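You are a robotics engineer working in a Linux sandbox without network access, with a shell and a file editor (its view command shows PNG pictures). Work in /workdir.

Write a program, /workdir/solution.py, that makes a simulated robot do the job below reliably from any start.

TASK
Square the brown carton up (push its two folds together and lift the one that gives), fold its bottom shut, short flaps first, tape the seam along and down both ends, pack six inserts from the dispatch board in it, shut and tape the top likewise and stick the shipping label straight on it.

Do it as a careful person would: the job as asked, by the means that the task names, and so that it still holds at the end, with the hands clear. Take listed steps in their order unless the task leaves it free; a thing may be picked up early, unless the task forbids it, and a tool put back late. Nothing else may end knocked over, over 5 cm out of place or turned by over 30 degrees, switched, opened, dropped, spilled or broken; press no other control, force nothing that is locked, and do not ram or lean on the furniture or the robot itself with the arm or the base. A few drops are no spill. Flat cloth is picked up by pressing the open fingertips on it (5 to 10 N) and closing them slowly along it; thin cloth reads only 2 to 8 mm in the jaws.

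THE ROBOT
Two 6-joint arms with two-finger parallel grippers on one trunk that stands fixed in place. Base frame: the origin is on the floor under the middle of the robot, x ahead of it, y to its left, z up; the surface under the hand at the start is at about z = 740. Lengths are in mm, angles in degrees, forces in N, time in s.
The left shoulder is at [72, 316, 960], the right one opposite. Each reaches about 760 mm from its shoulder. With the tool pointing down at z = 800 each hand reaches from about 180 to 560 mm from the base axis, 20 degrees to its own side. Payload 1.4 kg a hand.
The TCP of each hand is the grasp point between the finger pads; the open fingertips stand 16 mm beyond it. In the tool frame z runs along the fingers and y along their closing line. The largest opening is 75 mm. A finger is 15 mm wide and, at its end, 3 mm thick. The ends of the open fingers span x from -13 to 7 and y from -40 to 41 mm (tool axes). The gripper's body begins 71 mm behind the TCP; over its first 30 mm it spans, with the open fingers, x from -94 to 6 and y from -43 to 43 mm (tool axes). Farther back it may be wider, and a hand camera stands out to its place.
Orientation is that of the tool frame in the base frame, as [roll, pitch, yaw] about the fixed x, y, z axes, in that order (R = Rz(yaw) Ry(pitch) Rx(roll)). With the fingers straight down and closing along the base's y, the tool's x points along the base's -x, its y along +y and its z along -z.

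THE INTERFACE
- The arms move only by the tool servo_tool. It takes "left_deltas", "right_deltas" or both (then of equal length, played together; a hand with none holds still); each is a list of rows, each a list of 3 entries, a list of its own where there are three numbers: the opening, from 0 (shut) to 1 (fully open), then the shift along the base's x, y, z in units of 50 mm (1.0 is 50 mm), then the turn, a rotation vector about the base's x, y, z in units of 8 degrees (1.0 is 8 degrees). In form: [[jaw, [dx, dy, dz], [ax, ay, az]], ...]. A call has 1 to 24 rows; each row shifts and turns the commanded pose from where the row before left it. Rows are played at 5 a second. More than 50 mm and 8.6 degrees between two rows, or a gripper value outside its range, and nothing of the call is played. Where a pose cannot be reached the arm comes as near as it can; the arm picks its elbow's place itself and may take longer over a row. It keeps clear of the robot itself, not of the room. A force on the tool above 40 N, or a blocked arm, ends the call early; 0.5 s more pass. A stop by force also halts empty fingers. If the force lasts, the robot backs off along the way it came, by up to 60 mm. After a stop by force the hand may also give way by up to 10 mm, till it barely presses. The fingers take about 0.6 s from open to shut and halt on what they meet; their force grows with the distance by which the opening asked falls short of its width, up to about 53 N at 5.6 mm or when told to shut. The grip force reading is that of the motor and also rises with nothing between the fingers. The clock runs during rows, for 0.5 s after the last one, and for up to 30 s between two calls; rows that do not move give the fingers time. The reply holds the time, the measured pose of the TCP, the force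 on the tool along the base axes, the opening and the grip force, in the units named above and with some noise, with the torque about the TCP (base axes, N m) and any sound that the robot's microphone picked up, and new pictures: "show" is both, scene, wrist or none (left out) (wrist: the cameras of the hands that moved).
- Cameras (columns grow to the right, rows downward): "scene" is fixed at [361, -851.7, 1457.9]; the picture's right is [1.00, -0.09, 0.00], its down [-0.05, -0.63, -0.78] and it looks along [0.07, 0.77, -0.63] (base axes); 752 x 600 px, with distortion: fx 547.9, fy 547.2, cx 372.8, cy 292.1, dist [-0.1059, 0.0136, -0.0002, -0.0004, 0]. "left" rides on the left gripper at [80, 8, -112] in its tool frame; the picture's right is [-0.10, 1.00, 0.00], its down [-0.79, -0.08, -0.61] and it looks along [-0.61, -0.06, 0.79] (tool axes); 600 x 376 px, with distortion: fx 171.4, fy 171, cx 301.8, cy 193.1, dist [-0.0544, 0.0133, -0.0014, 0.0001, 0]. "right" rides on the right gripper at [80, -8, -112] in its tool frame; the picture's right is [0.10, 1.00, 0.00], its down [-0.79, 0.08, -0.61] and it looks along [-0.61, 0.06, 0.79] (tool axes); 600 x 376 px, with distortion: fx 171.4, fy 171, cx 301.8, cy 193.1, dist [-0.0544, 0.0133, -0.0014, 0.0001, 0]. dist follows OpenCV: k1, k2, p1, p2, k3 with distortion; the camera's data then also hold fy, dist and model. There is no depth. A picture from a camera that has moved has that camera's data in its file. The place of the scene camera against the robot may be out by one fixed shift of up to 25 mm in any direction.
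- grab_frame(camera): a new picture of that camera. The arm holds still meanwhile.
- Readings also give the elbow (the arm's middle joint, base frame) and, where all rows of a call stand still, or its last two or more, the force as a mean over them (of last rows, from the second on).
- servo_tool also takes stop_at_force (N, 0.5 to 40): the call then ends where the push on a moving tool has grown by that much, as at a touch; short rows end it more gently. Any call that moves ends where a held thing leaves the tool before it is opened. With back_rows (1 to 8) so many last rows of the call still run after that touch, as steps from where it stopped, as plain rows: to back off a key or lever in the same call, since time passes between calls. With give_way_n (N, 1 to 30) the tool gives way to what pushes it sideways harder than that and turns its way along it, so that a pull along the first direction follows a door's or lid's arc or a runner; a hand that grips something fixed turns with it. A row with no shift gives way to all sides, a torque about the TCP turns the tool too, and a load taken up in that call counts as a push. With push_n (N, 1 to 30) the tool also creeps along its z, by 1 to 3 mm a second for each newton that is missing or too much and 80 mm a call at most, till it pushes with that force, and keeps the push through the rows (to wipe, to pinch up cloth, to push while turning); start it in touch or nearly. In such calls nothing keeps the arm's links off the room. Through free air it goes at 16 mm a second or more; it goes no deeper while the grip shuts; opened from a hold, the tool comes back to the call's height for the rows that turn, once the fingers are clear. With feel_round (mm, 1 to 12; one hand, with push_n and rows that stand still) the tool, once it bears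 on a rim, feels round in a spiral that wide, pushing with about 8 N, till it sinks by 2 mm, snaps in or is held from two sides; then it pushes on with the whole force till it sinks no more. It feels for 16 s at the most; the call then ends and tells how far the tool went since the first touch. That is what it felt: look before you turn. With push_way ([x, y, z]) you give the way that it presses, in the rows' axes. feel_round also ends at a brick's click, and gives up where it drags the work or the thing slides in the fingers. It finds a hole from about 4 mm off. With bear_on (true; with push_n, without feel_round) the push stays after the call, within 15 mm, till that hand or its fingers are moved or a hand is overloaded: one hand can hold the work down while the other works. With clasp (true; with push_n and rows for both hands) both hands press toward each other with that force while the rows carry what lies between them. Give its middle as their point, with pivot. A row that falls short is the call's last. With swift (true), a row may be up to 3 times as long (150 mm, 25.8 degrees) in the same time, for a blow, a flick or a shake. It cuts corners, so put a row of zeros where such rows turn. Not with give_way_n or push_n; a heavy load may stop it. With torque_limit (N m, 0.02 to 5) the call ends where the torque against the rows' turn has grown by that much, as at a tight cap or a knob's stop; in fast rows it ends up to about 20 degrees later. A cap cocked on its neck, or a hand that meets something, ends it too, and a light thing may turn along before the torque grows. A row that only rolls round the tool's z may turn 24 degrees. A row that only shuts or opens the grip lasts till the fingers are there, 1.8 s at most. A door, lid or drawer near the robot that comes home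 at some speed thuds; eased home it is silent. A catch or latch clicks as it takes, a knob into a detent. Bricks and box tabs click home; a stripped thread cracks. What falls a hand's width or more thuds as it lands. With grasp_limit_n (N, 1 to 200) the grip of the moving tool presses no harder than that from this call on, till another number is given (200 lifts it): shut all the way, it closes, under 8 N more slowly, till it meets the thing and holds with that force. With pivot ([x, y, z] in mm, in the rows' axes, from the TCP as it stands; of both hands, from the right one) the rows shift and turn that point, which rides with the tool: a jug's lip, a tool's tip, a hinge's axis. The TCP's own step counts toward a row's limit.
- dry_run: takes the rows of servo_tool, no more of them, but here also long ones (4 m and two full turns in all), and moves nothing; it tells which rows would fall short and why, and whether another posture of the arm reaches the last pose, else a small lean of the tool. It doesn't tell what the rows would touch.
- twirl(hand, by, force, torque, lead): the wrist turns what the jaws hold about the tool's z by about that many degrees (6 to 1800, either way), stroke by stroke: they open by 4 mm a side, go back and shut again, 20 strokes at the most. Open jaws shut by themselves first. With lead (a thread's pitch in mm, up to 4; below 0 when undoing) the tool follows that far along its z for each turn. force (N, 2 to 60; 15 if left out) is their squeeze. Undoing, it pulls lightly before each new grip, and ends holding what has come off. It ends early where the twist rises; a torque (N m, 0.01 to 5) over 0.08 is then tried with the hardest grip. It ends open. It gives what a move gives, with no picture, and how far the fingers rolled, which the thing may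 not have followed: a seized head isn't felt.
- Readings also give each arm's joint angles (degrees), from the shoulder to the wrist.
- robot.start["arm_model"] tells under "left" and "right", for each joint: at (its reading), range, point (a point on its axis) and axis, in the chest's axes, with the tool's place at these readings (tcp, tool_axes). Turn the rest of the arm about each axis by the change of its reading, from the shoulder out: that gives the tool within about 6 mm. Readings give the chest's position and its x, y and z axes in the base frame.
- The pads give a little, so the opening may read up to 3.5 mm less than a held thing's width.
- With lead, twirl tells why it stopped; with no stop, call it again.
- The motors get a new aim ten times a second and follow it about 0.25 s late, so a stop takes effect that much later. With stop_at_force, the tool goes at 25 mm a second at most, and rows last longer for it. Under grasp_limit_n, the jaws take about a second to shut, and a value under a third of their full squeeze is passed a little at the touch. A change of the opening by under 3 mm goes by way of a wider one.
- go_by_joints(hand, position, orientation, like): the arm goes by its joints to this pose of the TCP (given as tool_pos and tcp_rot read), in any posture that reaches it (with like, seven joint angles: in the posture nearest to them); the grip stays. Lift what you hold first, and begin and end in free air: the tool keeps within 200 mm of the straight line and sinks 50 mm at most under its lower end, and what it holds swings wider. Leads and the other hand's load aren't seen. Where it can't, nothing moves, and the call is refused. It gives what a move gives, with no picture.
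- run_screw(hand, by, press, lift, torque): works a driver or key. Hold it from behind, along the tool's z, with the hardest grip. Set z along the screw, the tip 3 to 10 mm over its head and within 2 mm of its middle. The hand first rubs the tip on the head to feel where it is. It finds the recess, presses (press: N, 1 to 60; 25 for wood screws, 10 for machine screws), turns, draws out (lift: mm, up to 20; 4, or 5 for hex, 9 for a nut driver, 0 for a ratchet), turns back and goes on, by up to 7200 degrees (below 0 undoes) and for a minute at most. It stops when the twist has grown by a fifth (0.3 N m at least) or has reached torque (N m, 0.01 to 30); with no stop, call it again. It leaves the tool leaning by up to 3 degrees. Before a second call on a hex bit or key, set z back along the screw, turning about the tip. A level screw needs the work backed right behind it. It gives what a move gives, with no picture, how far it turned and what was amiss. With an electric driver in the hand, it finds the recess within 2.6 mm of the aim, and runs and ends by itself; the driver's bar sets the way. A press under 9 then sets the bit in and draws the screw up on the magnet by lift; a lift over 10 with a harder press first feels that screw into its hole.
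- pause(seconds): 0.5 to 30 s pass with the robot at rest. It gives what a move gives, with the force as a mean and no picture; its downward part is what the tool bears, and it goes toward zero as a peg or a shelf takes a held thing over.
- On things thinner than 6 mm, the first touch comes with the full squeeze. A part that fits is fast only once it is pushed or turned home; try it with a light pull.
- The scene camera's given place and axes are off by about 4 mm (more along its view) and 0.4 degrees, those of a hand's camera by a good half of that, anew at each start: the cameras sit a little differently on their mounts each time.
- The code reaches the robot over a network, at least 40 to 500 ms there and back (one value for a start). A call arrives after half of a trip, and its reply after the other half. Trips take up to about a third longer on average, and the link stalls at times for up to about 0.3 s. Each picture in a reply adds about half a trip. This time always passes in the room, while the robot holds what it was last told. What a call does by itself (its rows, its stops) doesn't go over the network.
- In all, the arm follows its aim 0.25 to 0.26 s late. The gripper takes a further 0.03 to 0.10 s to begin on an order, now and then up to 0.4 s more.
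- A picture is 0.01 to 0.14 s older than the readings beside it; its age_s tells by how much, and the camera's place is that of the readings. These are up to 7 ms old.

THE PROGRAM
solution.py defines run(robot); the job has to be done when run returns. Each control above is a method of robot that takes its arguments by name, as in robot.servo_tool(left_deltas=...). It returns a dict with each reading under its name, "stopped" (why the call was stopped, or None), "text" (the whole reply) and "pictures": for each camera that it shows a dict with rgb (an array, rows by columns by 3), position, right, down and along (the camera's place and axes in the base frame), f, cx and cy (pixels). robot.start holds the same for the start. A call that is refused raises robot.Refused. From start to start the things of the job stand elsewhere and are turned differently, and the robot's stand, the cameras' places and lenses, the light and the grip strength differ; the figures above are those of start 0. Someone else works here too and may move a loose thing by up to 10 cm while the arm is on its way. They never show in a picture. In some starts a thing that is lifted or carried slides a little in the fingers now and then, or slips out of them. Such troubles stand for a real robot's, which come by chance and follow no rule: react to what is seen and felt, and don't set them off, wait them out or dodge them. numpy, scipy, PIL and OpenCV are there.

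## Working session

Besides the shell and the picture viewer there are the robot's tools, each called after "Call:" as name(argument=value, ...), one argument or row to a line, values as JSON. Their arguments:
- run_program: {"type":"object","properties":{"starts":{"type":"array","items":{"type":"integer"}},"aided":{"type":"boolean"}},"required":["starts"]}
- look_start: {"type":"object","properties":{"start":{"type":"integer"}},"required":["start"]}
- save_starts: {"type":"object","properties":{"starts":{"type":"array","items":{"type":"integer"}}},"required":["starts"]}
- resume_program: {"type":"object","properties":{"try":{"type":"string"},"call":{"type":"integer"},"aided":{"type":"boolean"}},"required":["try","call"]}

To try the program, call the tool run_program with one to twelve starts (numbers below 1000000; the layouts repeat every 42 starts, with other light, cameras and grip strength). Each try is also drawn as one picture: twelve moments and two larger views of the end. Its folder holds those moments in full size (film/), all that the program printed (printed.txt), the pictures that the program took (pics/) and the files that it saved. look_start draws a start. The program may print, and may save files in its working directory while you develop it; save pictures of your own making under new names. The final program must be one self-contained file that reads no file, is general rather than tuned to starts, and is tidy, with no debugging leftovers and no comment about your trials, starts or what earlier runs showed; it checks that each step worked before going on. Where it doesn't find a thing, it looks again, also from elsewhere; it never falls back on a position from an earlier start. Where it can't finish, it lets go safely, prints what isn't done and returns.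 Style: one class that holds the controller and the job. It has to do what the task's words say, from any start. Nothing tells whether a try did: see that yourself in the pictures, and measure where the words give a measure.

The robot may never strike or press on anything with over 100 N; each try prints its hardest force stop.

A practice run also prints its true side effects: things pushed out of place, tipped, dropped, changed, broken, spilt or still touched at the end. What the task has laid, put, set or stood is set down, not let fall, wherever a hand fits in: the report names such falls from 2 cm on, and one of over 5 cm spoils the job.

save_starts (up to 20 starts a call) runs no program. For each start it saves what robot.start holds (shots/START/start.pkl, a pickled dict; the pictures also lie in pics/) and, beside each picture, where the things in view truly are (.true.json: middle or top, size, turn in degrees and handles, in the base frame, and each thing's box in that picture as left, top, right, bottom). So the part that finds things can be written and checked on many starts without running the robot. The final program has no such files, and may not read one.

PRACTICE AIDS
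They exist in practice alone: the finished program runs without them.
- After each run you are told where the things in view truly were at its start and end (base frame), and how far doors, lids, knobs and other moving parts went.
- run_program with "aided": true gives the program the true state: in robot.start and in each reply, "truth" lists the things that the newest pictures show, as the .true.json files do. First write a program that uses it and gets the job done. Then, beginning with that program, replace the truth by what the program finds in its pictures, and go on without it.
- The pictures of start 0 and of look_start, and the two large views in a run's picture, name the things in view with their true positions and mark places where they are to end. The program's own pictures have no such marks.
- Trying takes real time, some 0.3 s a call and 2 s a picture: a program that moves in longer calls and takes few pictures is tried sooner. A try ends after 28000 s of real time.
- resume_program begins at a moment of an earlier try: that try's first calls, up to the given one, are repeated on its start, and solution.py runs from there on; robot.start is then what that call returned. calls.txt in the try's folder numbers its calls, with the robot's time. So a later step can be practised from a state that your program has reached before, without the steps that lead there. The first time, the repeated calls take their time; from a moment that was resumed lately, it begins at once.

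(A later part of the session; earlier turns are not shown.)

```bash
cd /workdir; cat dev/src/58_pick.py dev/src/60_tape.py dev/src/70_pack.py
```

```text
    # ---------------------------------------------------------------- picking up and putting down

    def pick(self, hand, name, height, grasp, jaw, widths, retreat=(0, 0, 70)):
        """Takes a thing by a grasp in its own frame, after a last look from close by. Tells whether it has it."""
        before = self.known[name]
        above = eased(hand, level(before, height) @ shift(*retreat) @ grasp)
        self.approach({hand: np.array([above, level(before, height) @ grasp])}, {hand: jaw})
        values = self.look(name, (15, 15, 6), (hand,), [self.picture(hand)])
        if np.linalg.norm(values[:2] - before[:2]) > 12 or not self.jaw[hand]:
            return False
        tool = level(values, height) @ grasp
        self.move({hand: [blend(above, tool, 0.5), tool]}, step=12)
        self.settle(hand, within=2)
        self.grip(hand, 0)
        if widths[0] < self.opening(hand) < widths[1]:
            del self.things[name]
            self.taken[hand] = name
            return True
        self.grip(hand, jaw)
        self.move({hand: above})
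        return False

    def carry(self, hand, frame, weight, centre, balls, point):
        """Notes what the hand holds: its frame in the tool's, and its weight, balls and working point."""
        self.held[hand], self.point[hand] = frame, put(frame, point)
        self.load[hand] = weight, put(frame, centre), np.column_stack([put(frame, balls[:, :3]), balls[:, 3]])

    def release(self, hand, jaw):
        """Lets the held thing sink onto what is under it, and opens the hand."""
        self.load[hand], self.point[hand] = None, TIP
        self.move({hand: self.wanted(hand)})
        self.grip(hand, jaw)

    def lose(self, hand):
        """Notes a thing that has slipped out of the hand as lying under it."""
        name, frame = self.taken[hand], self.tool(hand) @ self.held[hand]
        self.load[hand], self.point[hand] = None, TIP
        if name in INSERTS and (abs(put(inverse(level(self.known["carton"])), frame[:3, 3])[:2]) < (120, 85)).all():
            self.packed.append(name)
        else:
            self.note(name, np.r_[frame[:2, 3], heading(frame[:3, 0])])

    @staticmethod
    def gun_grasp(tilt, about):
        return shift(-58, -18.5, -1) @ turn(Y, 180 - tilt) @ turn(Z, about)

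    def take_gun(self, about, *places):
        """Grips the gun's handle so that it can be laid at these places: with about 180 the camera faces its roll."""
        for _ in range(4):
            frames = level(np.array([self.known["gun"], *places]), GUN_HEIGHT)
            grasp = self.gun_grasp(*self.choose("take the tape gun", lambda *o: self.rating(
                RIGHT, frames @ self.gun_grasp(*o), 0.7, 2, ("gun", "table", "taping board")),
                (10, 3, 17) if about else (20, 10, 30, 0), (about,)))
            if self.pick(RIGHT, "gun", GUN_HEIGHT, grasp, 0.7, (16, 26)):
                self.carry(RIGHT, inverse(grasp), GUN_WEIGHT, GUN_BALANCE, GUN_BALLS, ROLLER)
                if about:
                    self.check_gun((12, 8, 0))
                return self.move({RIGHT: [self.wanted(RIGHT), shift(z=100) @ self.wanted(RIGHT)]}, step=15)
        raise RuntimeError("the tape gun cannot be taken")

    def check_gun(self, spread=(14, 2, 20)):
        """Sees how far the gun has slid along the tool's x and z, and turned about its y."""
        view = self.picture(RIGHT)
        grip = view["pose"] @ inverse(self.mount[RIGHT])

        def slid(values):
            return shift(values[..., 0], 0, values[..., 1]) @ turn(Y, values[..., 2]) @ self.held[RIGHT]

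        def rings(values):
            return [(grip @ slid(values) @ shift(36, 8, 24), np.array([radius, radius, 0.1])) for radius in (55, 38)]

        values, found = self.fit(rings, [view], np.zeros(3), spread)
        print("   in hand", values, round(found, 2), put(slid(values), ROLLER) - self.point[RIGHT])  # DEBUG
        if found > 0.3:
            self.carry(RIGHT, slid(values), GUN_WEIGHT, GUN_BALANCE, GUN_BALLS, ROLLER)

    def lay_gun(self, place):
        tool = level(place, GUN_HEIGHT) @ inverse(self.held[RIGHT])
        self.approach({RIGHT: np.array([shift(z=75) @ tool, tool])})
        if self.point[RIGHT][0] > 0:
            self.check_gun()
            tool = level(place, GUN_HEIGHT) @ inverse(self.held[RIGHT])
        self.move({RIGHT: [shift(z=25) @ tool, shift(z=7) @ tool]}, step=8)
        self.release(RIGHT, 0.7)
        self.move({RIGHT: shift(z=75) @ tool})
        self.note("gun", place)

    def gun_rest(self):
        """Where the gun can lie across its board, clear of label and carton, for the hand to take it from either side."""
        board, yaws = self.known["taping board"], np.array([0, -15, 15, -30])
        along = np.interp(board[1], (-365, -315), (28, 75))
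        rests = level(board, GUN_HEIGHT) @ shift(along, -88) @ turn(Z, yaws) @ shift(-36, -8)
        worth = np.min([self.rating(RIGHT, rests[:, None] @ self.gun_grasp(*grasp), 0.7, 2,
                                    ("gun", "table", "taping board", "carton")) for grasp in ((20, 0), (10, 180))], 0)
        best = np.argmax(worth - abs(yaws) / 300)
        return np.r_[rests[best, :2, 3], board[2] + yaws[best]]

    def rest_gun(self):
        if self.load[RIGHT] and self.load[RIGHT][0]:
            self.lay_gun(self.gun_rest())

    def shift_gun(self, place):
        """Lays the gun at this place, unless it is there."""
        for _ in range(4):
            if (abs(wrap(self.known["gun"] - place)) < (20, 20, 12)).all():
                return
            self.take_gun(0, place)
            self.lay_gun(place)
            self.look("gun", (25, 25, 10), (RIGHT,))
        raise RuntimeError("the tape gun does not come to its place")

    # ---------------------------------------------------------------- taping

    @staticmethod
    def gun_on(carton, along, up, slope, across=0):
        """Poses of the gun with its roller at these places of the carton and its handle rising by slope."""
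        gun = carton @ aligned(Y, stack(-cos(slope), 0, -sin(slope)))
        return placed(gun, ROLLER, put(carton, stack(along, across, up)))

    def rolling(self, *arguments):
        return self.gun_on(*arguments) @ inverse(self.held[RIGHT])

    def taping_place(self):
        """Where the carton should stand for the gun to go round it, with some room for error."""
        along, up, slope = np.transpose([(-160, 75, 85), (-155, 10, 92), (-150, 55, 90), (-50, 110, 66), (115, 75, 45),
                                         (150, 10, 40), (160, 110, 50)])
        aside = np.interp(self.known["taping board"][1], (-345, -305), (0, 25))

        def rating(x, y, yaw):
            y = y + 6 * (yaw - 155) + aside
            place = np.c_[x, y, yaw]
            guns = self.gun_on(carton_frame(stack(x + 12 * np.sign(-along), y, yaw, 90), self.posture), along, up, slope)
            balls = put(guns[..., None, :, :], GUN_BALLS[:, :3])
            room = np.min([box_distance(balls, self.things[name][0]) - GUN_BALLS[:, 3] + spare
                           for name, spare in (("robot", 25), ("leaflet", 0))], (0, 2, 3))
            return np.min([self.rating(RIGHT, guns @ self.gun_grasp(10, 180), 0.3, ignore=("carton", "gun")), room / 15,
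                           self.gap(place, 250, 180) / 20, self.on_table(place) / 20 - 5], 0)

        x, y, yaw = self.choose("tape the carton", rating, (430, 415, 445, 400, 460, 475, 490), (-30, -10, -60), (155, 145, 163))
        return np.array([x, y + 6 * (yaw - 155) + aside, yaw])

    def hold_flap(self):
        """The left hand folds the left long flap down and bears on it, to keep the carton in place. Tells how far along."""
        for _ in range(3):
            values = np.tile(self.known["carton"], (4, 1))
            values[:, 6] = np.interp(range(4), (1, 3), (min(values[0, 6], 90), 90))
            carton, flap = carton_frame(values[0], self.posture), carton_parts(values, self.posture)[6][0]
            gun = solve(RIGHT, self.gun_on(carton, np.linspace(-110, 110, 9), ON_TOP, np.linspace(76, 46, 9))
                        @ self.gun_grasp(10, 180))

            def way(along, slope, about):
                tool = carton @ turn(Z, about) @ aligned(stack(0, cos(slope), -sin(slope)), Z)
                return placed(tool, HEEL, put(flap, stack(-along, 2, -7)) + np.outer((45, 0, 0, 0), Z))

            hold = self.choose("hold the flap", lambda *o: np.minimum(
                self.rating(LEFT, way(*o), 0, ignore=("carton",)),
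                self.apart(RIGHT, gun, solve(LEFT, way(*o))[:, 3:]).min(-1) / 11),
                (35, 10, 60, -15), (46, 42, 50), (12, 0, 25, -12))
            poses = way(*hold)
            self.approach({LEFT: poses})
            self.look("carton", (12, 12, 4, 3, 12, 3, 12, 3, 0, 0, 0, 0), (LEFT,), [self.picture(LEFT)])
            if np.linalg.norm(self.known["carton"][:2] - values[0, :2]) < 8 and np.allclose(self.wanted(LEFT), poses[0], atol=1):
                self.move({LEFT: poses[1:]}, {LEFT: np.outer((0, -7, -16), Z)}, step=8)
                self.expect(flaps=np.maximum(self.known["carton"][4:8], (0, 88, 90, 88)))
                return hold[0]
        raise RuntimeError("the carton is not where the hand would hold it")

    def let_flap_go(self):
        self.move({LEFT: [self.wanted(LEFT), shift(z=60) @ self.wanted(LEFT)]})
        self.expect(flaps=np.where(np.arange(4) == 2, max(self.known["carton"][4], 52), self.known["carton"][4:8]))

    def roll(self, carton, press, *places):
        """Rolls the roller along these places, pressing with this force in the carton's axes. Counts the tape's rips."""
        poses, rips = self.rolling(carton, *places), self.rips
        self.move({RIGHT: poses[0]}, step=8, rest=False)
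        self.track({RIGHT: poses}, {RIGHT: np.broadcast_to(carton, poses.shape)}, press, 7, free=press == 0)
        self.move({RIGHT: poses[-1]}, rest=False)
        return self.rips - rips

    def lead(self, carton, *places):
        """Leads the roller through the air."""
        self.move({RIGHT: eased(RIGHT, self.rolling(carton, *np.array(places, float).T), self.point[RIGHT])}, step=15)

    def hover(self, carton, *places):
        """Leads the roller through the air to where it will be set on."""
        self.lead(carton, *places)
        self.settle(RIGHT, within=3.5)
        self.check_gun()

    def seam(self, aside=0):
        """Looks at the held carton, which may slide under the roller. Gives its frame, and where its seam is taped.

        The tape is redder than the card. Where glare pales it, it still hides the seam's dark line.
        """
        view = self.glance(LEFT, "carton", np.r_[30, 30, 8, 2, 25 * (self.known["carton"][4] < 85), np.zeros(7)])
        carton = carton_frame(self.known["carton"], self.posture)
        points = put(carton, stack(np.arange(-108, 109, 8)[:, None], np.r_[-12:13, 45:61], 53))
        colours = np.log(self.sample(view["rgb"], self.pixels(view, points)) + 8.0)
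        redness, contrast = colours[..., 0] - colours[..., 1], np.ptp(colours[:, :25, 0], axis=1)
        red = (np.median(redness[:, :25], 1) > np.median(redness[:, 25:]) + 0.045) & (contrast < 1)
        print("   red", "".join("#" if r else "." for r in red), (10 * contrast).round().astype(int))  # DEBUG
        return carton @ shift(0, aside), red | (red.mean() > 0.5) & (contrast < 0.2)

    def tack(self):
        """Folds the right long flap down with the roller and fixes both flaps with a short piece of tape."""
        for aside in ASIDES:
            carton, taped = self.seam(aside)
            if taped.sum() > 3:
                return self.expect(flaps=np.full(4, 90))
            angles = np.linspace(min(self.known["carton"][4], 70), 90, 4)
            across, up = 88 - 77 * sin(angles) + 14 * cos(angles) - aside * cos(angles), 51 + 77 * cos(angles) + 14 * sin(angles)
            self.travel(RIGHT, self.rolling(carton, -55, up[0] + 25, 66, across[0] + 10))
            self.hover(carton, (-50, up[0] + 8, 70, across[0]))
            self.move({RIGHT: self.rolling(carton, -50, up, 70, across)}, {RIGHT: np.outer((0, -1, -3, -5), Z)},
                      step=8, rest=False)
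            if self.roll(carton, -10 * Z, np.linspace(-50, 30, 5), ON_TOP, 70, np.array([3, 0, 0, 0, 0])) > 2:
                self.expect(flaps=(84, 90, 90, 90))
            self.lead(carton, (40, ON_TOP + 25, 70), (-100, ON_TOP + 25, 75), (-160, ON_TOP + 10, 85))
        raise RuntimeError("the long flaps cannot be tacked down")

    def strip(self, aside, rips):
        """Lays what is missing of a strip up the far wall, along the seam and down the near wall.

        Adds to the rips heard at the two walls. Tells whether the seam is taped all along.
        """
        carton, taped = self.seam(aside)
        self.travel(RIGHT, eased(RIGHT, self.rolling(carton, -160, ON_TOP + 10, 85), self.point[RIGHT]))
        if rips[0] < 2:
            self.hover(carton, (-155, 10, 92), (-ON_WALL - 10, 10, 92))
            rips[0] += self.roll(carton, 6 * X, -ON_WALL, np.array([10, 10, 21, 32]), 92)
            self.lead(carton, (-ON_WALL - 10, 55, 90), (-135, ON_TOP + 12, 82))
            carton = self.seam(aside)[0]
        if not taped.all():
            along = np.r_[-109, np.linspace(-109, 110, 9)]
            self.hover(carton, (-130, ON_TOP + 12, 82), (along[0], ON_TOP + 8, 76))
            self.roll(carton, -9 * Z, along, ON_TOP, 61 - along * 15 / 110)
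        self.lead(carton, (115, ON_TOP + 12, 45), (ON_WALL + 15, ON_TOP + 5, 42))
        if rips[1] < 2:
            carton = self.seam(aside)[0]
            self.hover(carton, (ON_WALL + 10, ON_TOP, 42), (ON_WALL + 10, 34, 40))
            rips[1] += self.roll(carton, -6 * X, ON_WALL, np.array([34, 34, 22, 10]), 40)
            self.lead(carton, (ON_WALL + 15, 20, 42))
        self.lead(carton, (ON_WALL + 25, 90, 48))
        print("   rips", rips)  # DEBUG
        return self.seam()[1].all()

    def tape(self):
        """Tacks the long flaps down and tapes the seam and both ends, going over what is missing again."""
        if self.failures:
            self.look("carton", np.r_[30, 30, 10, 3, 45, 3, 45, 3, np.zeros(4)], HANDS[:1 if self.load[RIGHT] else 2])
            if not self.stands_at(self.taping_place(), 30):
                self.rest_gun()
                self.bring(self.taping_place(), 22)
        if not self.load[RIGHT]:
            self.shift_gun(self.gun_rest())
            self.take_gun(180)
        self.hold_flap()
        self.tack()
        rips = np.zeros(2)
        for attempt, aside in enumerate(ASIDES):
            if self.strip(aside, rips) and rips.min() >= 2 - (attempt > 1):
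                self.let_flap_go()
                self.park(LEFT)
                return self.rest_gun()
        raise RuntimeError("the tape does not stick all along the seam")

    # ---------------------------------------------------------------- turning over and packing

    def stand_up(self):
        for _ in range(4):
            self.look_at_carton()
            if self.posture != "lying":
                return
            self.tumble("on flaps", self.free_place(410, -40, 90), np.zeros(8))
        raise RuntimeError("the carton does not stand")

    def turn_over(self):
        """Two quarter turns bring the carton from its open flaps onto its taped bottom."""
        for _ in range(5):
            self.look_at_carton(flaps=np.full(4, 8))
            place = self.free_place(430, -20, 180)
            if self.posture == "on flaps":
                self.tumble("on end", place, np.r_[np.zeros(4), np.full(4, 90)])
            elif self.posture == "on end":
                self.bring(place, 60)
                self.tumble("upright", self.free_place(400, 10, 180), self.known["carton"][4:])
            else:
                return
        raise RuntimeError("the carton does not turn over")

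    @staticmethod
    def insert_grasp(end, lean, offset):
        return turn(Z, 90 + end) @ shift(offset, 0, 26) @ turn(Y, 180 - lean)

    def lowering(self, along, across, end, lean, offset, roll):
        """Poses of the hand that lead an insert down between the standing flaps to a place on the floor."""
        height = np.array([200, 160, 125, 90, 55, 22, 5])
        place = shift(along - 12 * np.sign(along) * (height > 30), across * np.where(height > 80, 0.6, 1), height - 46)
        return eased(LEFT, carton_frame(self.known["carton"], self.posture) @ place @ turn(X, roll * np.sign(across))
                     @ turn(Z, 90 - end) @ self.insert_grasp(end, lean, offset))

    def take_insert(self, along, across):
        """Takes the farthest of the inserts that are handy for this place on the carton's floor."""
        def rating(name):
            def rate(end, lean, offset, roll):
                taking = eased(LEFT, shift(z=np.array([40, 0])) @ level(self.known[name], self.footing(name))
                               @ self.insert_grasp(end, lean, offset), np.zeros(3))
                return np.minimum(self.rating(LEFT, self.lowering(along, across, end, lean, offset, roll), 0.64, 2, ("table",)),
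                                  self.rating(LEFT, taking, 0.9, 2, (name, "table", "dispatch board")) + 0.1)
            return self.best(rate, (0, 180), *(((30, 37, 23), (-12, 0)) if along else ((8, 0, 16, 25, 33), (12, 22, 0))), (6, 0))

        found = {name: rating(name) for name in INSERTS if name not in self.packed}
        name = max(found, key=lambda name: min(found[name][0], 0.4) + np.hypot(*self.known[name][:2] - (60, 300)) / 2000)
        worth, self.insert_hold = found[name]
        print("   choose pack", along, across, name, self.insert_hold, round(worth, 2))  # DEBUG
        if worth < -0.3:
            raise RuntimeError("there is no reach or room to pack an insert")
        frame, grasp = level(self.known[name], self.footing(name)), self.insert_grasp(*self.insert_hold[:3])
        if self.pick(LEFT, name, frame[2, 3], inverse(frame) @ eased(LEFT, frame @ grasp, np.zeros(3)), 0.92, (42, 52)):
            self.carry(LEFT, inverse(grasp), INSERT_WEIGHT, 17 * Z, INSERT_BALLS, np.zeros(3))
            self.move({LEFT: eased(LEFT, shift(z=70) @ self.wanted(LEFT))}, step=18)

    def lay_insert(self, along, across):
        """Sets the held insert down on the carton's floor, a little further along if something is in its way."""
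        self.approach({LEFT: self.lowering(along, across, *self.insert_hold)})
        self.look("carton", (12, 12, 4, 2, 6, 6, 6, 6, 0, 0, 0, 0), (RIGHT,), [self.picture(LEFT)])
        for nudge in (0, 7, -7, 13, -13):
            poses = self.lowering(along + nudge, across, *self.insert_hold)
            self.move({LEFT: poses[4 * bool(nudge):5]}, step=16)
            self.settle(LEFT, within=2)
            self.move({LEFT: poses[5]}, step=8)
            if self.error(LEFT)[2] > -7:
                break
        self.move({LEFT: poses[6]}, step=8)
        self.release(LEFT, 0.78)
        self.packed.append(self.taken[LEFT])
        self.move({LEFT: poses[::-1]}, step=20)

    def pack(self):
        """Fills the end that is farther from the left hand, turns the carton, and fills the other end and the middle."""
        self.look_at_carton(flaps=np.full(4, 8))
        places = list(itertools.product((-85, -85, 0), (-32, 30)))
        for _ in range(22):
            count = len(self.packed)
            if count == len(places):
                return
            if self.load[LEFT]:
                self.lay_insert(*places[count])
            elif count == 2 and self.known["carton"][2] > 135:
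                self.drag(self.free_place(405, -5, 270))
                self.look_at_carton(flaps=np.full(4, 8))
            else:
                self.bring(self.free_place(*((400, 10, 180) if count < 2 else (405, -5, 90))), 35)
                self.take_insert(*places[count])
        raise RuntimeError("the inserts cannot be taken")
```

```bash
cd /workdir; cat dev/src/80_label.py dev/src/90_run.py dev/src/99_end.py; cat dev/dv.py
```

```text
    # ---------------------------------------------------------------- labelling

    @staticmethod
    def label_grasp(pitch, yaw, along, up):
        """Fingers that shut across the label, bend it down by pitch and point askew by yaw, with their end at this place."""
        return placed(turn(X, -pitch) @ turn(Z, yaw) @ aligned(Y, -X), TIP, stack(0, along, up))

    def label_place(self, side):
        return carton_frame(self.known["carton"], self.posture) @ shift(0, 40 * side, 53) @ turn(Z, -90)

    def whiteness(self, view):
        """How pale the label's place on the feeder is in a picture, from 0 to 1."""
        points = put(level(self.known["label"], LABEL_TOP), stack(np.arange(-30, 31, 5)[:, None], np.arange(-20, 51, 5), 0))
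        return np.percentile(self.sample(view["rgb"], self.pixels(view, points)).min(-1), 60) / 255

    def laying(self, yaw, side, first, last):
        """Poses of the hand that lays the label down, free end first, and then leaves it."""
        share = np.array([0, 0, 0.2, 0.4, 0.6, 0.8, 1, 1, 1])
        chord = first + 12 - (5 + first) * share
        back, up = np.array([[0, 0, 0, 0, 0, 0, 0, 35, 45], [35, 0, 0, 0, 0, 0, 0, 25, 70]])
        return self.label_place(side) @ self.label_grasp(
            first + (last - first) * share, yaw, 57 - 98 * cos(chord) - back, 98 * sin(chord) + up)

    def take_label(self):
        """Pinches the end of the label that stands out of the feeder and peels it off."""
        def taking(yaw, pitch):
            return level(self.known["label"], LABEL_TOP) @ self.label_grasp(
                pitch, yaw, -41 - np.array([45, 26, 0, 25, 35]), np.array([42, 18, 0, 18, 90]))

        self.look_at_carton(skew=2, flaps=np.zeros(4), place=15)
        self.bring(self.free_place(455, -30, 122), 36)
        for lift in (0, 4, -4, 0):
            yaw, pitch, *rest = self.choose("take and lay the label", lambda yaw, pitch, *o: np.minimum(
                self.rating(RIGHT, taking(yaw, pitch), 0.4, 4, ("label",)),
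                self.rating(RIGHT, self.laying(yaw, *o), 0.1, 8, ("label",))),
                (-42, -32, -52, -20), (38, 32, 45), (1, -1), (40, 32, 47), (45, 52, 38))
            before = taking(yaw, pitch)
            self.approach({RIGHT: before[:3]}, {RIGHT: 0.55})
            view = self.picture(RIGHT)
            self.look("label", (10, 10, 4), (RIGHT,), [view])
            poses, pale = shift(z=lift) @ taking(yaw, pitch), self.whiteness(view)
            if np.linalg.norm(twist(before[0], poses[0])[0][:2]) > 12 or not self.jaw[RIGHT]:
                continue
            self.move({RIGHT: poses[1]}, step=10)
            self.settle(RIGHT, within=1.5)
            self.move({RIGHT: poses[2]}, step=8)
            self.grip(RIGHT, 0)
            self.move({RIGHT: poses[3:]}, step=8)
            if self.whiteness(self.picture(RIGHT)) < 0.7 * pale:
                del self.things["label"]
                self.label_hold = yaw, *rest
                sheet = put(inverse(self.label_grasp(0, yaw, -41, 0)), [(x, y, -y / 5 - 8) for x in (-20, 20) for y in (0, 40)])
                self.load[RIGHT] = 0, TIP, np.column_stack([sheet, np.full(4, 25)])
                return
        raise RuntimeError("the label does not come off its feeder")

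    def stick_label(self):
        """Lays the label on a long flap. The left hand pins it while the right lets go, and presses it on all along."""
        def pressing(slope, about):
            place = self.label_place(self.label_hold[1])
            along = np.r_[20, np.repeat([20, 36, 51, 5, -10, -24, -38, -51], 3)]
            tool = place @ turn(Z, about) @ aligned(stack(0, -cos(slope), -sin(slope)), Y)
            return eased(LEFT, placed(tool, TOE, put(place, stack(0, along, np.r_[45, np.tile([12, 0, 12], 8)]))), TOE)

        if self.load[RIGHT]:
            self.approach({RIGHT: self.laying(*self.label_hold)})
            self.look("carton", np.r_[10, 10, 4, np.zeros(9)], (LEFT,), [self.picture(RIGHT)])
            self.move({RIGHT: self.laying(*self.label_hold)[:7]}, step=7)
            self.load[RIGHT] = 0, TIP, np.zeros((0, 4))
        left = pressing(*self.choose("press the label", lambda *o: np.minimum(
            self.rating(LEFT, pressing(*o), 0, 8, ("carton",)),
            self.apart(RIGHT, self.goal[RIGHT], solve(LEFT, pressing(*o))[:, :3]).min(-1) / 20),
            (75, 65, 85), (0, 20, -20, 40, -40)))
        self.travel(LEFT, left[0], 0)
        self.settle(LEFT)
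        for row in range(2, len(left), 3):
            self.move({LEFT: left[[row - 1, row, row]]}, {LEFT: np.outer((0, 0, -7), Z)}, step=12)
            if self.load[RIGHT]:
                self.load[RIGHT] = None
                self.grip(RIGHT, 0.2)
                self.move({RIGHT: self.laying(*self.label_hold)[7:]}, step=8)
                self.park(RIGHT)
            self.move({LEFT: left[row:row + 2]}, step=12, rest=False)
        self.move({LEFT: left[0]})

    def check_label(self):
        views = [self.face(hand, balance(self.things["carton"]), 330) for hand in HANDS]
        self.look("carton", np.r_[15, 15, 5, np.zeros(9)], views=views)
        carton, top = self.known["carton"], self.label_place(0)[2, 3]
        values, found = self.fit(block(114, 76, top, top + 1), views, carton[:3], (60, 60, 20))
        print("   label", put(inverse(level(carton)), np.r_[values[:2], 0]), values[2] - carton[2], round(found, 2))  # DEBUG
        if found < SURE or abs(values[2] - carton[2]) > 8:
            raise RuntimeError("the label is not seen to lie straight on the carton")

    # ---------------------------------------------------------------- the job

    def find_things(self):
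        views = self.tour()
        self.calibrate(views)
        self.survey(views)
        self.home = self.known["gun"]

    def put_gun_back(self):
        self.rest_gun()
        if self.home is not None:
            self.shift_gun(self.home)

    def withdraw(self):
        """Takes the hands off the work. A hand keeps what it carries."""
        for hand in HANDS:
            with contextlib.suppress(RuntimeError, self.robot.Refused):
                tool = self.wanted(hand)
                if self.load[hand] and self.load[hand][0] and self.opening(hand) < 8:
                    self.lose(hand)
                if not self.load[hand] and 1 < self.opening(hand) < 8:
                    self.grip(hand, 0.4)
                back = 0 if self.load[hand] else 25
                if tool[2, 3] < 1000:
                    self.move({hand: [tool, eased(hand, shift(z=50) @ tool @ shift(z=-back))]}, step=15)
        for hand in sorted(HANDS, key=lambda h: -self.tool(h)[2, 3]):
            with contextlib.suppress(RuntimeError, self.robot.Refused):
                self.park(hand)

    def manage(self, what, step):
        """Tries a step up to five times. Tells whether it worked."""
        self.keep_off(0)
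        for self.failures in range(5):
            try:
                step()
                return True
            except (RuntimeError, self.robot.Refused) as trouble:
                print(f"Trying to {what}: {trouble}.")
                self.withdraw()
        return False

    def steps(self):
        return [("find the things on the bench", self.find_things), ("square the carton up", self.square_up),
                ("stand it up", self.stand_up), ("fold its bottom shut", self.fold_shut), ("tape the bottom", self.tape),
                ("turn it over", self.turn_over), ("pack the inserts", self.pack), ("fold its top shut", self.fold_shut),
                ("tape the top", self.tape), ("put the tape gun back", self.put_gun_back),
                ("take the label", self.take_label), ("stick it on", self.stick_label), ("confirm the label", self.check_label)]

    def run(self):
        steps = self.steps()
        while steps and self.manage(*steps[0]):
            print("Done:", steps.pop(0)[0])
        if steps:
            print("Not done:", ", ".join(what for what, _ in steps))
            self.manage("put the tape gun back", self.put_gun_back)
        self.withdraw()


def run(robot):
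    CartonJob(robot).run()
"""development wrapper: logging, checkpoints, truth"""
import os; os.environ["OMP_NUM_THREADS"]=os.environ["OPENBLAS_NUM_THREADS"]="1"
import re,sys,time,pickle,builtins,traceback
import job
from job import *
np.set_printoptions(precision=1,suppress=True,linewidth=170)
_f=None
def print(*a):
    global _f
    if _f is None: _f=open('log.txt','a') if '/runs/' in os.getcwd() else sys.stdout
    builtins.print(*a,file=_f,flush=True)
job.print=print
def slim(v): return {k:x for k,x in v.items() if k!='edges'}
class Fake:
    Refused=KeyError
    def __init__(s,n=0): s.start=pickle.load(open(f'/workdir/shots/{n}/start.pkl','rb')); s.job=None; s.rows=0; s.layout=pickle.load(open('/workdir/dev/layouts.pk','rb'))[n]
    def __getattr__(s,name):
        def f(**k):
            r=dict(s.start); j=s.job
            if name=='grab_frame': return {k:r[k] for k in('pictures','text','stopped')}
            s.rows+=max([len(v) for n,v in k.items() if n.endswith('deltas')]+[0]); r['t']=s.rows/5
            for h in HANDS:
                M=forward(h,j.goal[h]-j.offset[h]); r[NAME[h]+'_tool_pos']=M[:3,3]; r[NAME[h]+'_tcp_rot']=Rotation.from_matrix(M[:3,:3]).as_euler('xyz',degrees=True); r[NAME[h]+'_opening']=75*j.jaw[h]
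            return r
        return f
class Dev(CartonJob):
    def __init__(s,robot):
        s.n=0; s.truth={}; s.t0=time.time(); s.fake=isinstance(robot,Fake); s.fresh=set(); s.inserts_true=[]; s.gauge=np.eye(4); s.verbose=s.watch=False
        if s.fake: robot.job=s
        super().__init__(robot); s.heed(robot.start)
    def joints(s,h,read=None):
        return s.goal[h] if s.fake and h in s.goal else super().joints(h,read)
    def pick(s,hand,name,height,grasp,jaw,widths,*a,**k):
        s.width={hand:np.mean(widths)}; return super().pick(hand,name,height,grasp,jaw,widths,*a,**k)
    def opening(s,h):
        o=super().opening(h)
        return max(o,getattr(s,'width',{}).get(h,2)) if s.fake else o
    def seam(s,*a):
        C,r=super().seam(*a)
        if not s.fake and s.truth:
            t=s.true_roller(); 
            if t: print('     ',t)
        return C,(r if not s.fake else np.full(28,s.fake_tape>1) | (np.arange(28)<10*s.fake_tape))
    def roll(s,*a):
        r=super().roll(*a)
        if s.fake: s.fake_tape+=0.7; return 3
        return r
    def whiteness(s,*a):
        if s.fake: return s.jaw[RIGHT]
        w=super().whiteness(*a); print('   pale',round(w,2)); return w
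    def manage(s,what,step):
        def f():
            try: step()
            except Exception:
                print('FAIL',what,'>'.join(f'{f.name}:{f.lineno}' for f in traceback.extract_tb(sys.exc_info()[2])[1:6]),sys.exc_info()[1]); s.log('at'); s.scene(f'fail{s.n:04}'); raise
        s.save('s%02d'%s.step_no); s.step_no+=1
        return super().manage(what,f)
    def steps(s): return super().steps()[s.step_no:s.last_step]
    lags=(); step_no=0; last_step=None; last_fit=None
    def tape(s): s.fake_tape=0; super().tape()
    def heed(s,r):
        if r.get('truth'):
            s.fresh={t['name'] for t in r['truth']}
            for t in r['truth']:
                if t['name']!='insert': s.truth[t['name']]=t
            s.inserts_true=[t for t in r['truth'] if t['name']=='insert']
    def call(s,name,**k):
        r=super().call(name,**k); s.n+=1; s.heed(r)
        if s.lags and name=='servo_tool': print(f'    [{s.n}] lag',*[(NAME[h][0],[round(np.linalg.norm(x)) for x in twist(s.read_pose(h),s.command[h])],(solve(h,s.command[h])-solve(h,s.read_pose(h))).round(),round(np.linalg.norm(r[NAME[h]+'_ft_force']))) for h in HANDS if NAME[h]+'_deltas' in k and h in s.lags])
        elif r['stopped'] and not s.fake: print(f'    [{s.n}] lag',*[(NAME[h][0],[round(np.linalg.norm(x)) for x in twist(s.read_pose(h),s.command[h])],solve(h,s.read_pose(h)).round(),(solve(h,s.command[h])-solve(h,s.read_pose(h))).round(),len(k[NAME[h]+'_deltas'])) for h in HANDS if NAME[h]+'_deltas' in k])
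        x=[l for l in r['text'].split('\n') if l and not l.startswith(('t:','stops so far','left_','right_','chest','left joints','right joints','truth'))]
        if x and not s.fake and name!='grab_frame': print(f'  [{s.n}] !',str(x)[:300])
        return r
    def picture(s,h):
        v=super().picture(h); v['truth']=s.reading.get('truth'); v['n']=s.n; return v
    def check_label(s):
        if not s.fake: super().check_label()
    def tour(s):
        if not s.fake: return super().tour()
        for h in HANDS: s.goal[h]=np.array([-35.0,-15,115,45,90,0]); s.command[h]=forward(h,s.goal[h])
        s.call('pause')
    def calibrate(s,V):
        if not s.fake: super().calibrate(V); print('offsets',s.offset)
    def survey(s,V):
        if s.fake:
            o=s.robot.layout
            for k in('leaflet','taping board','gun','label','dispatch board'): s.note(k,o[k])
            s.note('table edge',o['table']); s.note('carton',np.r_[o['carton'],2.2,np.zeros(8)])
            for k,v in zip(INSERTS,o['inserts']): s.note(k,v)
            return
        super().survey(V)
        T={}; I={}
        for v in V:
            for t in v['truth'] or []:
                T[t['name']]=t
        ks=[(a,b) for a,b in(('dispatch board','dispatch board'),('taping board','taping board'),('shipping label','label'),('blue tape gun','gun')) if a in T]
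        if len(ks)>2:
            A=np.array([T[a]['centre'][:2] for a,b in ks]); B=np.array([s.known[b][:2] for a,b in ks]); a,b=A-A.mean(0),B-B.mean(0)
            s.gauge=placed(turn(Z,np.degrees(np.arctan2((a[:,0]*b[:,1]-a[:,1]*b[:,0]).sum(),(a*b).sum()))),np.r_[A.mean(0),0],np.r_[B.mean(0),0])
            print('gauge',s.gauge[:2,3],round(heading(s.gauge[:3,0]),2),'residual',(B-put(s.gauge,np.c_[A,0*A[:,0]])[:,:2]).ravel())
    def fit(s,shape,views,guess,spread,hiding=()):
        if s.fake: return np.array(guess,float),0.6
        s.last_fit=(views,guess,spread); return super().fit(shape,views,guess,spread,hiding)
    def look(s,name,spread,*a,**k):
        g=s.known[name].copy()
        try: return super().look(name,spread,*a,**k)
        finally:
            if not s.fake and s.last_fit:
                if name=='carton': s.angles()
                pickle.dump(dict(name=name,guess=g,spread=spread,posture=s.posture,views=[slim(v) for v in s.last_fit[0]],got=s.known[name],gauge=s.gauge,things=s.things),open(f'look{s.n:04}.pk','wb')); s.last_fit=None
    def move(s,poses,*a,**k):
        super().move(poses,*a,**k)
        if s.verbose: s.log(sys._getframe(1).f_code.co_name+':'+str(sys._getframe(1).f_lineno),list(poses))
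        if s.watch and not s.fake: s.scene(f'w{s.n:04}')
    def true_roller(s):
        g=s.truth.get('blue tape gun')
        if not s.load[RIGHT] or not g or 'blue tape gun' not in s.fresh or s.load[RIGHT][0]<1: return ''
        k=s.known['carton']; t=s.true_carton(); C=carton_frame(k,s.posture); read=put(inverse(C),put(s.tool(RIGHT),s.point[RIGHT])); want=put(inverse(C),put(s.wanted(RIGHT),s.point[RIGHT]))
        if t is not None: C=carton_frame(np.r_[t[:2],k[2]+wrap(t[3]-k[2],180),90],s.posture)
        C=inverse(C)@s.gauge; c=put(C,g['centre']); v=put(C,g['handles'][0])-c; a=np.arctan2(v[2],v[0])+np.arctan2(18.5,93)
        p=c+[-141*np.cos(a)+50*np.sin(a),-141*v[1]/93,-141*np.sin(a)-50*np.cos(a)]
        return f'want{want.round()} read{read.round()} true{p.round()} a{np.degrees(a):.0f} F{(s.force[RIGHT]@carton_frame(k,s.posture)[:3,:3]).round()} o{s.opening(RIGHT):.0f}'
    def save(s,name):
        if s.fake: return
        s.last_fit=None
        if 'views' in s.__dict__: s.views=[slim(v) for v in s.views]
        pickle.dump({k:v for k,v in s.__dict__.items() if k not in('robot',) and not callable(v)},open(name+'.pkl','wb')); print('== checkpoint',name,'call',s.n,'t',s.reading['t'],'real',round(time.time()-s.t0))
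    def load_(s,run,name):
        d=pickle.load(open(f'/workdir/runs/{run}/{name}.pkl','rb'))
        for k in('t0','reading','fake','verbose','watch'): d.pop(k,0)
        s.__dict__.update(d); s.keep_off(0)
    def log(s,tag,hs=HANDS):
        o=f'[{s.n}] {tag} t={s.reading["t"]:.0f}'
        for h in hs: o+=f' | {NAME[h][0]} p{put(s.tool(h),s.point[h])} e{s.error(h)} F{s.force[h]} o{s.opening(h):.0f}'+(f' q{s.goal[h].round()}' if s.fake else '')
        print(o)
    def scene(s,name=None):
        if s.fake: return
        from PIL import Image
        r=s.call('grab_frame',camera='scene')
        if name: Image.fromarray(r['pictures']['scene']['rgb']).save(name+'_scene.png')
        s.angles()
    def shot(s,name,*hs):
        from PIL import Image
        V=[s.picture(h) for h in hs]
        if s.fake: return V
        for h,v in zip(hs,V): Image.fromarray(v['rgb']).save(f'{name}_{NAME[h]}.png')
        pickle.dump(V,open(name+'.pk','wb')); return V
    def true_carton(s):
        t={k[13:]:v for k,v in s.truth.items() if k in s.fresh and k.startswith('brown carton')}
        for a,b in(('left wall','right wall'),('','back wall')):
            if a in t and b in t:
                l,r=put(s.gauge,np.array([t[a]['centre'],t[b]['centre']],float)); break
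        else: return None
        ax=rotate(s.gauge,np.array(t[b]['axis']))
        return np.r_[(l+r)/2,heading(l-r)+(0 if a else -90) if abs(l-r)[2]<60 else heading(ax)-90]
    def angles(s):
        o=' '.join(f"{k[13:].replace(' bottom flap','B').replace(' top flap','T').replace(' wall','W').replace('front','f').replace('back','b').replace('left','l').replace('right','r')}={v['now']:.0f}" for k,v in sorted(s.truth.items()) if 'now' in v and k in s.fresh and abs(v['now'])>1.5)
        c=s.truth.get('brown carton')
        if s.true_roller(): return print(f'[{s.n}]',s.true_roller(),s.true_carton(),' '.join(x for x in o.split() if x[:2] in('fT','bT','fB','bB') and float(x.split('=')[1])>20))
        print('      true',s.true_carton(),o,'tilt',c and 'brown carton' in s.fresh and c['tilt'])
def guarded(f):
    def run(robot):
        c=Dev(robot)
        try: f(c)
        except Exception:
            print(traceback.format_exc()[-700:]); c.log('died'); c.scene('died'); c.save('died')
    return run
```

```bash
cd /workdir; grep -h -o "stopped[^]]*" runs/068_*/log.txt | sed 's/[0-9][0-9]*/N/g' | cut -c1-170 | sort | uniq -c | sort -rn | head -20; grep -h "! \[" runs/068_*/log.txt | grep -i -E "blocked|limit" | cut -c1-220 | head -30
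```

```text
      4 stopped: stopped in row N (right hand): the arm was blocked; the commanded pose is now the measured one.
      4 stopped: stopped in row N (right hand): the arm was blocked; the commanded pose is now the measured one
      4 stopped in row N (right hand): the arm was blocked; the commanded pose is now the measured one'
      2 stopped: stopped in row N (right hand): the held thing left the tool; the commanded pose is now the measured one.
      2 stopped: stopped in row N (right hand): the held thing left the tool; the commanded pose is now the measured one
      2 stopped: stopped in row N (left hand): the held thing left the tool; the commanded pose is now the measured one.
      2 stopped: stopped in row N (left hand): the held thing left the tool; the commanded pose is now the measured one
      2 stopped in row N (right hand): the held thing left the tool; the commanded pose is now the measured one'
      2 stopped in row N (left hand): the held thing left the tool; the commanded pose is now the measured one'
      1 stopped: stopped in row N (right hand): the force on the tool passed its limit at N N (the readings are from after the stop); the commanded pose is now the measured one.
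      1 stopped: stopped in row N (right hand): the force on the tool passed its limit at N N (the readings are from after the stop); the commanded pose is now the measured one
      1 stopped: stopped in row N (left hand): the arm was blocked; the commanded pose is now the measured one.
      1 stopped: stopped in row N (left hand): the arm was blocked; the commanded pose is now the measured one
      1 stopped: stopped in row N (left hand): the arm was blocked (forearm on something outside); the commanded pose is now the measured one.
      1 stopped: stopped in row N (left hand): the arm was blocked (forearm on something outside); the commanded pose is now the measured one
      1 stopped in row N (right hand): the force on the tool passed its limit at N N (the readings are from after the stop); the commanded pose is now the measured one'
      1 stopped in row N (left hand): the force on the tool passed its limit at N N (the readings are from after the stop); the commanded pose is now the measured one'
      1 stopped in row N (left hand): the arm was blocked; the commanded pose is now the measured one'
      1 stopped in row N (left hand): the arm was blocked (forearm on something outside); the commanded pose is now the measured one'
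  [105] ! ['stopped in row 7 (left hand): the force on the tool passed its limit at 40 N (the readings are from after the stop); the commanded pose is now the measured one']
  [832] ! ['stopped in row 24 (right hand): the arm was blocked; the commanded pose is now the measured one']
  [938] ! ['stopped in row 3 (right hand): the arm was blocked; the commanded pose is now the measured one']
  [1002] ! ['stopped in row 3 (right hand): the arm was blocked; the commanded pose is now the measured one']
  [1031] ! ['stopped in row 3 (right hand): the arm was blocked; the commanded pose is now the measured one']
  [661] ! ['stopped in row 7 (left hand): the arm was blocked; the commanded pose is now the measured one']
  [711] ! ['stopped in row 7 (left hand): the arm was blocked (forearm on something outside); the commanded pose is now the measured one']
  [815] ! ['stopped in row 2 (right hand): the force on the tool passed its limit at 40 N (the readings are from after the stop); the commanded pose is now the measured one']
```

```bash
cd /workdir; grep -E "glance|FAIL|rips" runs/068_start122/log.txt | cut -c1-150 | head -40; echo; sed -n '/checkpoint s10/,$p' runs/068_start106/log.txt | grep -E "look carton|choose|FAIL" | cut -c1-130 | head -40; for s in 87 88 91 92 94 101 96; do echo $s; sed -n '/checkpoint s10/,/checkpoint s11/p' runs/068_start$s/log.txt | grep -E "look carton|choose take" | cut -c1-60| head -6; done
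```

```text
   glance carton [ 406.5 -111.   142.9   86.8   47.7   88.    90.    89.5    0.     0.     0.     0. ] 0.45
   glance carton [ 404.  -110.4  143.4   88.7   92.6   90.    90.    90.     0.     0.     0.     0. ] 0.49
   glance carton [ 403.6 -109.6  142.8   89.3   90.    90.    90.    90.     0.     0.     0.     0. ] 0.47
   glance carton [ 388.  -109.   136.5   88.9   90.    90.    90.    90.     0.     0.     0.     0. ] 0.48
   glance carton [ 390.1 -111.2  136.9   86.9   90.    90.    90.    90.     0.     0.     0.     0. ] 0.37
   rips [1. 0.]
   glance carton [ 390.2 -111.2  137.1   86.2   90.    90.    90.    90.     0.     0.     0.     0. ] 0.37
   glance carton [ 390.2 -110.9  137.2   86.3   90.    90.    90.    90.     0.     0.     0.     0. ] 0.36
   glance carton [ 378.2 -106.   134.1   86.    90.    90.    90.    90.     0.     0.     0.     0. ] 0.36
   glance carton [ 378.9 -106.6  134.3   86.2   90.    90.    90.    90.     0.     0.     0.     0. ] 0.37
   rips [3. 2.]
   glance carton [ 379.3 -106.9  134.4   86.2   90.    90.    90.    90.     0.     0.     0.     0. ] 0.36
   glance carton [ 459.9 -100.3  143.3   91.    47.3   88.3   90.    91.4   90.    90.    90.    90. ] 0.47
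   glance carton [ 459.3 -100.2  143.    90.6   92.5   90.    90.    90.    90.    90.    90.    90. ] 0.48
   glance carton [458.8 -99.8 143.   89.8  90.   90.   90.   90.   90.   90.   90.   90. ] 0.46
   glance carton [458.8 -99.6 142.9  89.9  90.   90.   90.   90.   90.   90.   90.   90. ] 0.44
   glance carton [ 460.9 -101.3  143.1   91.5   90.    90.    90.    90.    90.    90.    90.    90. ] 0.29
   rips [3. 1.]
   glance carton [473.8 -80.4 142.7  89.6  90.   90.   90.   90.   90.   90.   90.   90. ] 0.32
   glance carton [473.8 -80.4 142.7  89.6  90.   90.   90.   90.   90.   90.   90.   90. ] 0.32
FAIL tape the top tape:1965>tape:1660>strip:1635>roll:1950>roll:1576 the arm fell short of its way
FAIL tape the top tape:1965>tape:1650>taping_place:1538>choose:634 there is no reach or room to tape the carton
FAIL tape the top tape:1965>tape:1650>taping_place:1538>choose:634 there is no reach or room to tape the carton
FAIL tape the top tape:1965>tape:1650>taping_place:1538>choose:634 there is no reach or room to tape the carton
FAIL tape the top tape:1965>tape:1650>taping_place:1538>choose:634 there is no reach or room to tape the carton

   look carton [472.3   2.8 153.5  92.8  90.   90.   90.   90.   90.   90.   90.   90. ] 0.49
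   choose clasp the carton [ 15.  70.   0. -30.] 0.63
   choose clasp the carton [55. 70.  0. 30.] 1.03
   look carton [455.7  -3.7 132.   93.5  90.   90.   90.   90.   90.   90.   90.   90. ] 0.3
   choose clasp the carton [ 15.  70.   0. -30.] 0.62
   choose clasp the carton [55. 70.  0. 30.] 1.0
   look carton [454.4  -3.5 132.   93.2  90.   90.   90.   90.   90.   90.   90.   90. ] 0.34
   choose clasp the carton [ 15.  70.   0. -30.] 0.62
   choose clasp the carton [55. 70.  0. 30.] 0.98
   look carton [451.5  -5.8 132.   92.2  90.   90.   90.   90.   90.   90.   90.   90. ] 0.32
   choose clasp the carton [ 15.  70.   0. -30.] 0.62
   choose clasp the carton [55. 85.  0. 30.] 1.02
   look carton [452.2  -7.4 132.   91.3  90.   90.   90.   90.   90.   90.   90.   90. ] 0.29
   choose clasp the carton [ 15.  70.   0. -30.] 0.63
   choose clasp the carton [55. 70.  0.  0.] 0.93
   look carton [452.2  -7.6 132.   94.   90.   90.   90.   90.   90.   90.   90.   90. ] 0.45
FAIL take the label take_label:1786>bring:1370 the carton does not come to its place
   look carton [451.4  -8.  133.4  92.8  90.   90.   90.   90.   90.   90.   90.   90. ] 0.45
   choose take and lay the label [-42.  38.   1.  40.  45.] 1.02
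   look carton [450.9  -5.5 132.7  92.8  90.   90.   90.   90.   90.   90.   90.   90. ] 0.37
   choose press the label [75.  0.] 1.02
   look carton [450.8  -4.1 133.   92.8  90.   90.   90.   90.   90.   90.   90.   90. ] 0.46
87
   look carton [493.5 -66.6 145.5  90.6  90.   90.   90.   9
   look carton [453.5 -39.3 132.   91.9  90.   90.   90.   9
   choose take and lay the label [-42.  45.   1.  40.  45.] 
88
   look carton [497.8 -34.7 155.2  91.3  90.   90.   90.   9
   look carton [467.4 -34.  132.   92.9  90.   90.   90.   9
   look carton [456.3 -40.5 132.   93.7  90.   90.   90.   9
   choose take and lay the label [-42.  38.   1.  40.  45.] 
91
   look carton [492.3 -23.9 155.   92.7  90.   90.   90.   9
   look carton [455.2 -31.  128.   93.6  90.   90.   90.   9
   choose take and lay the label [-42.  38.   1.  40.  45.] 
92
   look carton [496.1 -80.  145.5  92.5  90.   90.   90.   9
   look carton [451.8 -34.7 129.8  91.8  90.   90.   90.   9
   choose take and lay the label [-42.  38.   1.  40.  45.] 
94
   look carton [496.5  -8.9 156.1  91.5  90.   90.   90.   9
   look carton [455.1 -12.4 127.4  93.5  90.   90.   90.   9
   choose take and lay the label [-42.  38.   1.  40.  45.] 
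101
   look carton [496.5 -29.6 154.9  92.3  90.   90.   90.   9
   look carton [478.1 -48.1 131.3  94.   90.   90.   90.   9
   look carton [457.5 -57.2 130.7  88.9  90.   90.   90.   9
   choose take and lay the label [-42.  38.   1.  40.  45.] 
96
   look carton [480.4 -84.8 144.9  92.4  90.   90.   90.   9
   look carton [451.9 -35.7 128.2  91.7  90.   90.   90.   9
   choose take and lay the label [-32.  38.   1.  40.  45.] 
   look carton [449.6 -36.6 127.9  92.7  90.   90.   90.   9
   choose take and lay the label [-32.  38.   1.  40.  45.] 
   choose take and lay the label [-42.  38.   1.  40.  45.] 
```

```bash
cd /workdir; grep -h -B1 -E "^  \[[0-9]+\] ! .*(blocked|limit)" runs/068_*/log.txt | grep -v "^--" | cut -c1-200; grep -n "glance" dev/src/*.py | cut -c1-120; ls runs/068_start122/pics | tail -12; grep -n "lag" runs/068_start122/log.txt | head; sed -n 1,200p runs/068_start122/calls.txt | head -5; cat runs/068_start122/pics/$(ls runs/068_start122/pics | grep left.json | tail -1)
```

```text
    [105] lag ('l', [25, 5], array([ 17.,  33., 128., -18.,  73.,  16.]), array([ 2.,  1., -0., -2., -4.,  1.]), 8) ('r', [38, 7], array([  6.,  45.,  94.,  30., 106.,   9.]), array([ 2.,  1., -1., -1
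  [105] ! ['stopped in row 7 (left hand): the force on the tool passed its limit at 40 N (the readings are from after the stop); the commanded pose is now the measured one']
    [832] lag ('r', [84, 17], array([ 16.,  -1., 109.,  -2.,  47., -36.]), array([ -0.,  -4.,  -1., -12.,  -2.,   1.]), 24)
  [832] ! ['stopped in row 24 (right hand): the arm was blocked; the commanded pose is now the measured one']
    [938] lag ('r', [68, 11], array([ 15.,  24.,  84.,  -2.,  45., -28.]), array([-0., -4., -2., -4., -2., -1.]), 3)
  [938] ! ['stopped in row 3 (right hand): the arm was blocked; the commanded pose is now the measured one']
    [1002] lag ('r', [71, 11], array([  7.,  53.,  48.,  11.,  35., -19.]), array([-0., -4., -2., -4., -3., -1.]), 3)
  [1002] ! ['stopped in row 3 (right hand): the arm was blocked; the commanded pose is now the measured one']
    [1031] lag ('r', [64, 13], array([ 15.,  24.,  82.,   3.,  46., -29.]), array([-0., -3., -1., -8.,  0., -1.]), 3)
  [1031] ! ['stopped in row 3 (right hand): the arm was blocked; the commanded pose is now the measured one']
    [661] lag ('l', [160, 24], array([ 52.,  57.,  57.,  17.,  64., -44.]), array([-1.,  8.,  5., 12.,  7., -2.]), 7)
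  [661] ! ['stopped in row 7 (left hand): the arm was blocked; the commanded pose is now the measured one']
    [711] lag ('l', [150, 22], array([ 55.,  64.,  49.,  14.,  72., -22.]), array([ 1.,  6.,  5., 11.,  3., -0.]), 7)
  [711] ! ['stopped in row 7 (left hand): the arm was blocked (forearm on something outside); the commanded pose is now the measured one']
    [815] lag ('r', [12, 3], array([-40.,  21., 151., -52.,  88.,  66.]), array([ 1.,  1., -1.,  2.,  1., -1.]), 3)
  [815] ! ['stopped in row 2 (right hand): the force on the tool passed its limit at 40 N (the readings are from after the stop); the commanded pose is now the measured one']
dev/src/40_fit.py:141:    def glance(self, hand, name, spread):
dev/src/40_fit.py:145:        print("   glance", name, values, round(found, 2))  # DEBUG
dev/src/60_tape.py:85:        view = self.glance(LEFT, "carton", np.r_[30, 30, 8, 2, 25 * (self.known["carton"][4] < 85)
870_scene.json
870_scene.png
875_left.json
875_left.png
876_scene.json
876_scene.png
884_right.json
884_right.png
891_right.json
891_right.png
907_right.json
907_right.png
1 3.5 s servo_tool
2 7.0 s servo_tool
3 12.9 s servo_tool
4 13.3 s grab_frame
5 15.9 s servo_tool
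{"position": [305.1, 135.0, 1014.6], "right": [0.3562, 0.726, -0.5883], "down": [0.5512, 0.345, 0.7596], "along": [0.7544, -0.5949, -0.2773], "f": 171.4, "cx": 301.8, "cy": 193.1, "fy": 171.0, "dist": [-0.0544, 0.0133, -0.0014, 0.0001, 0], "model": "radial", "age_s": 0.029}
```

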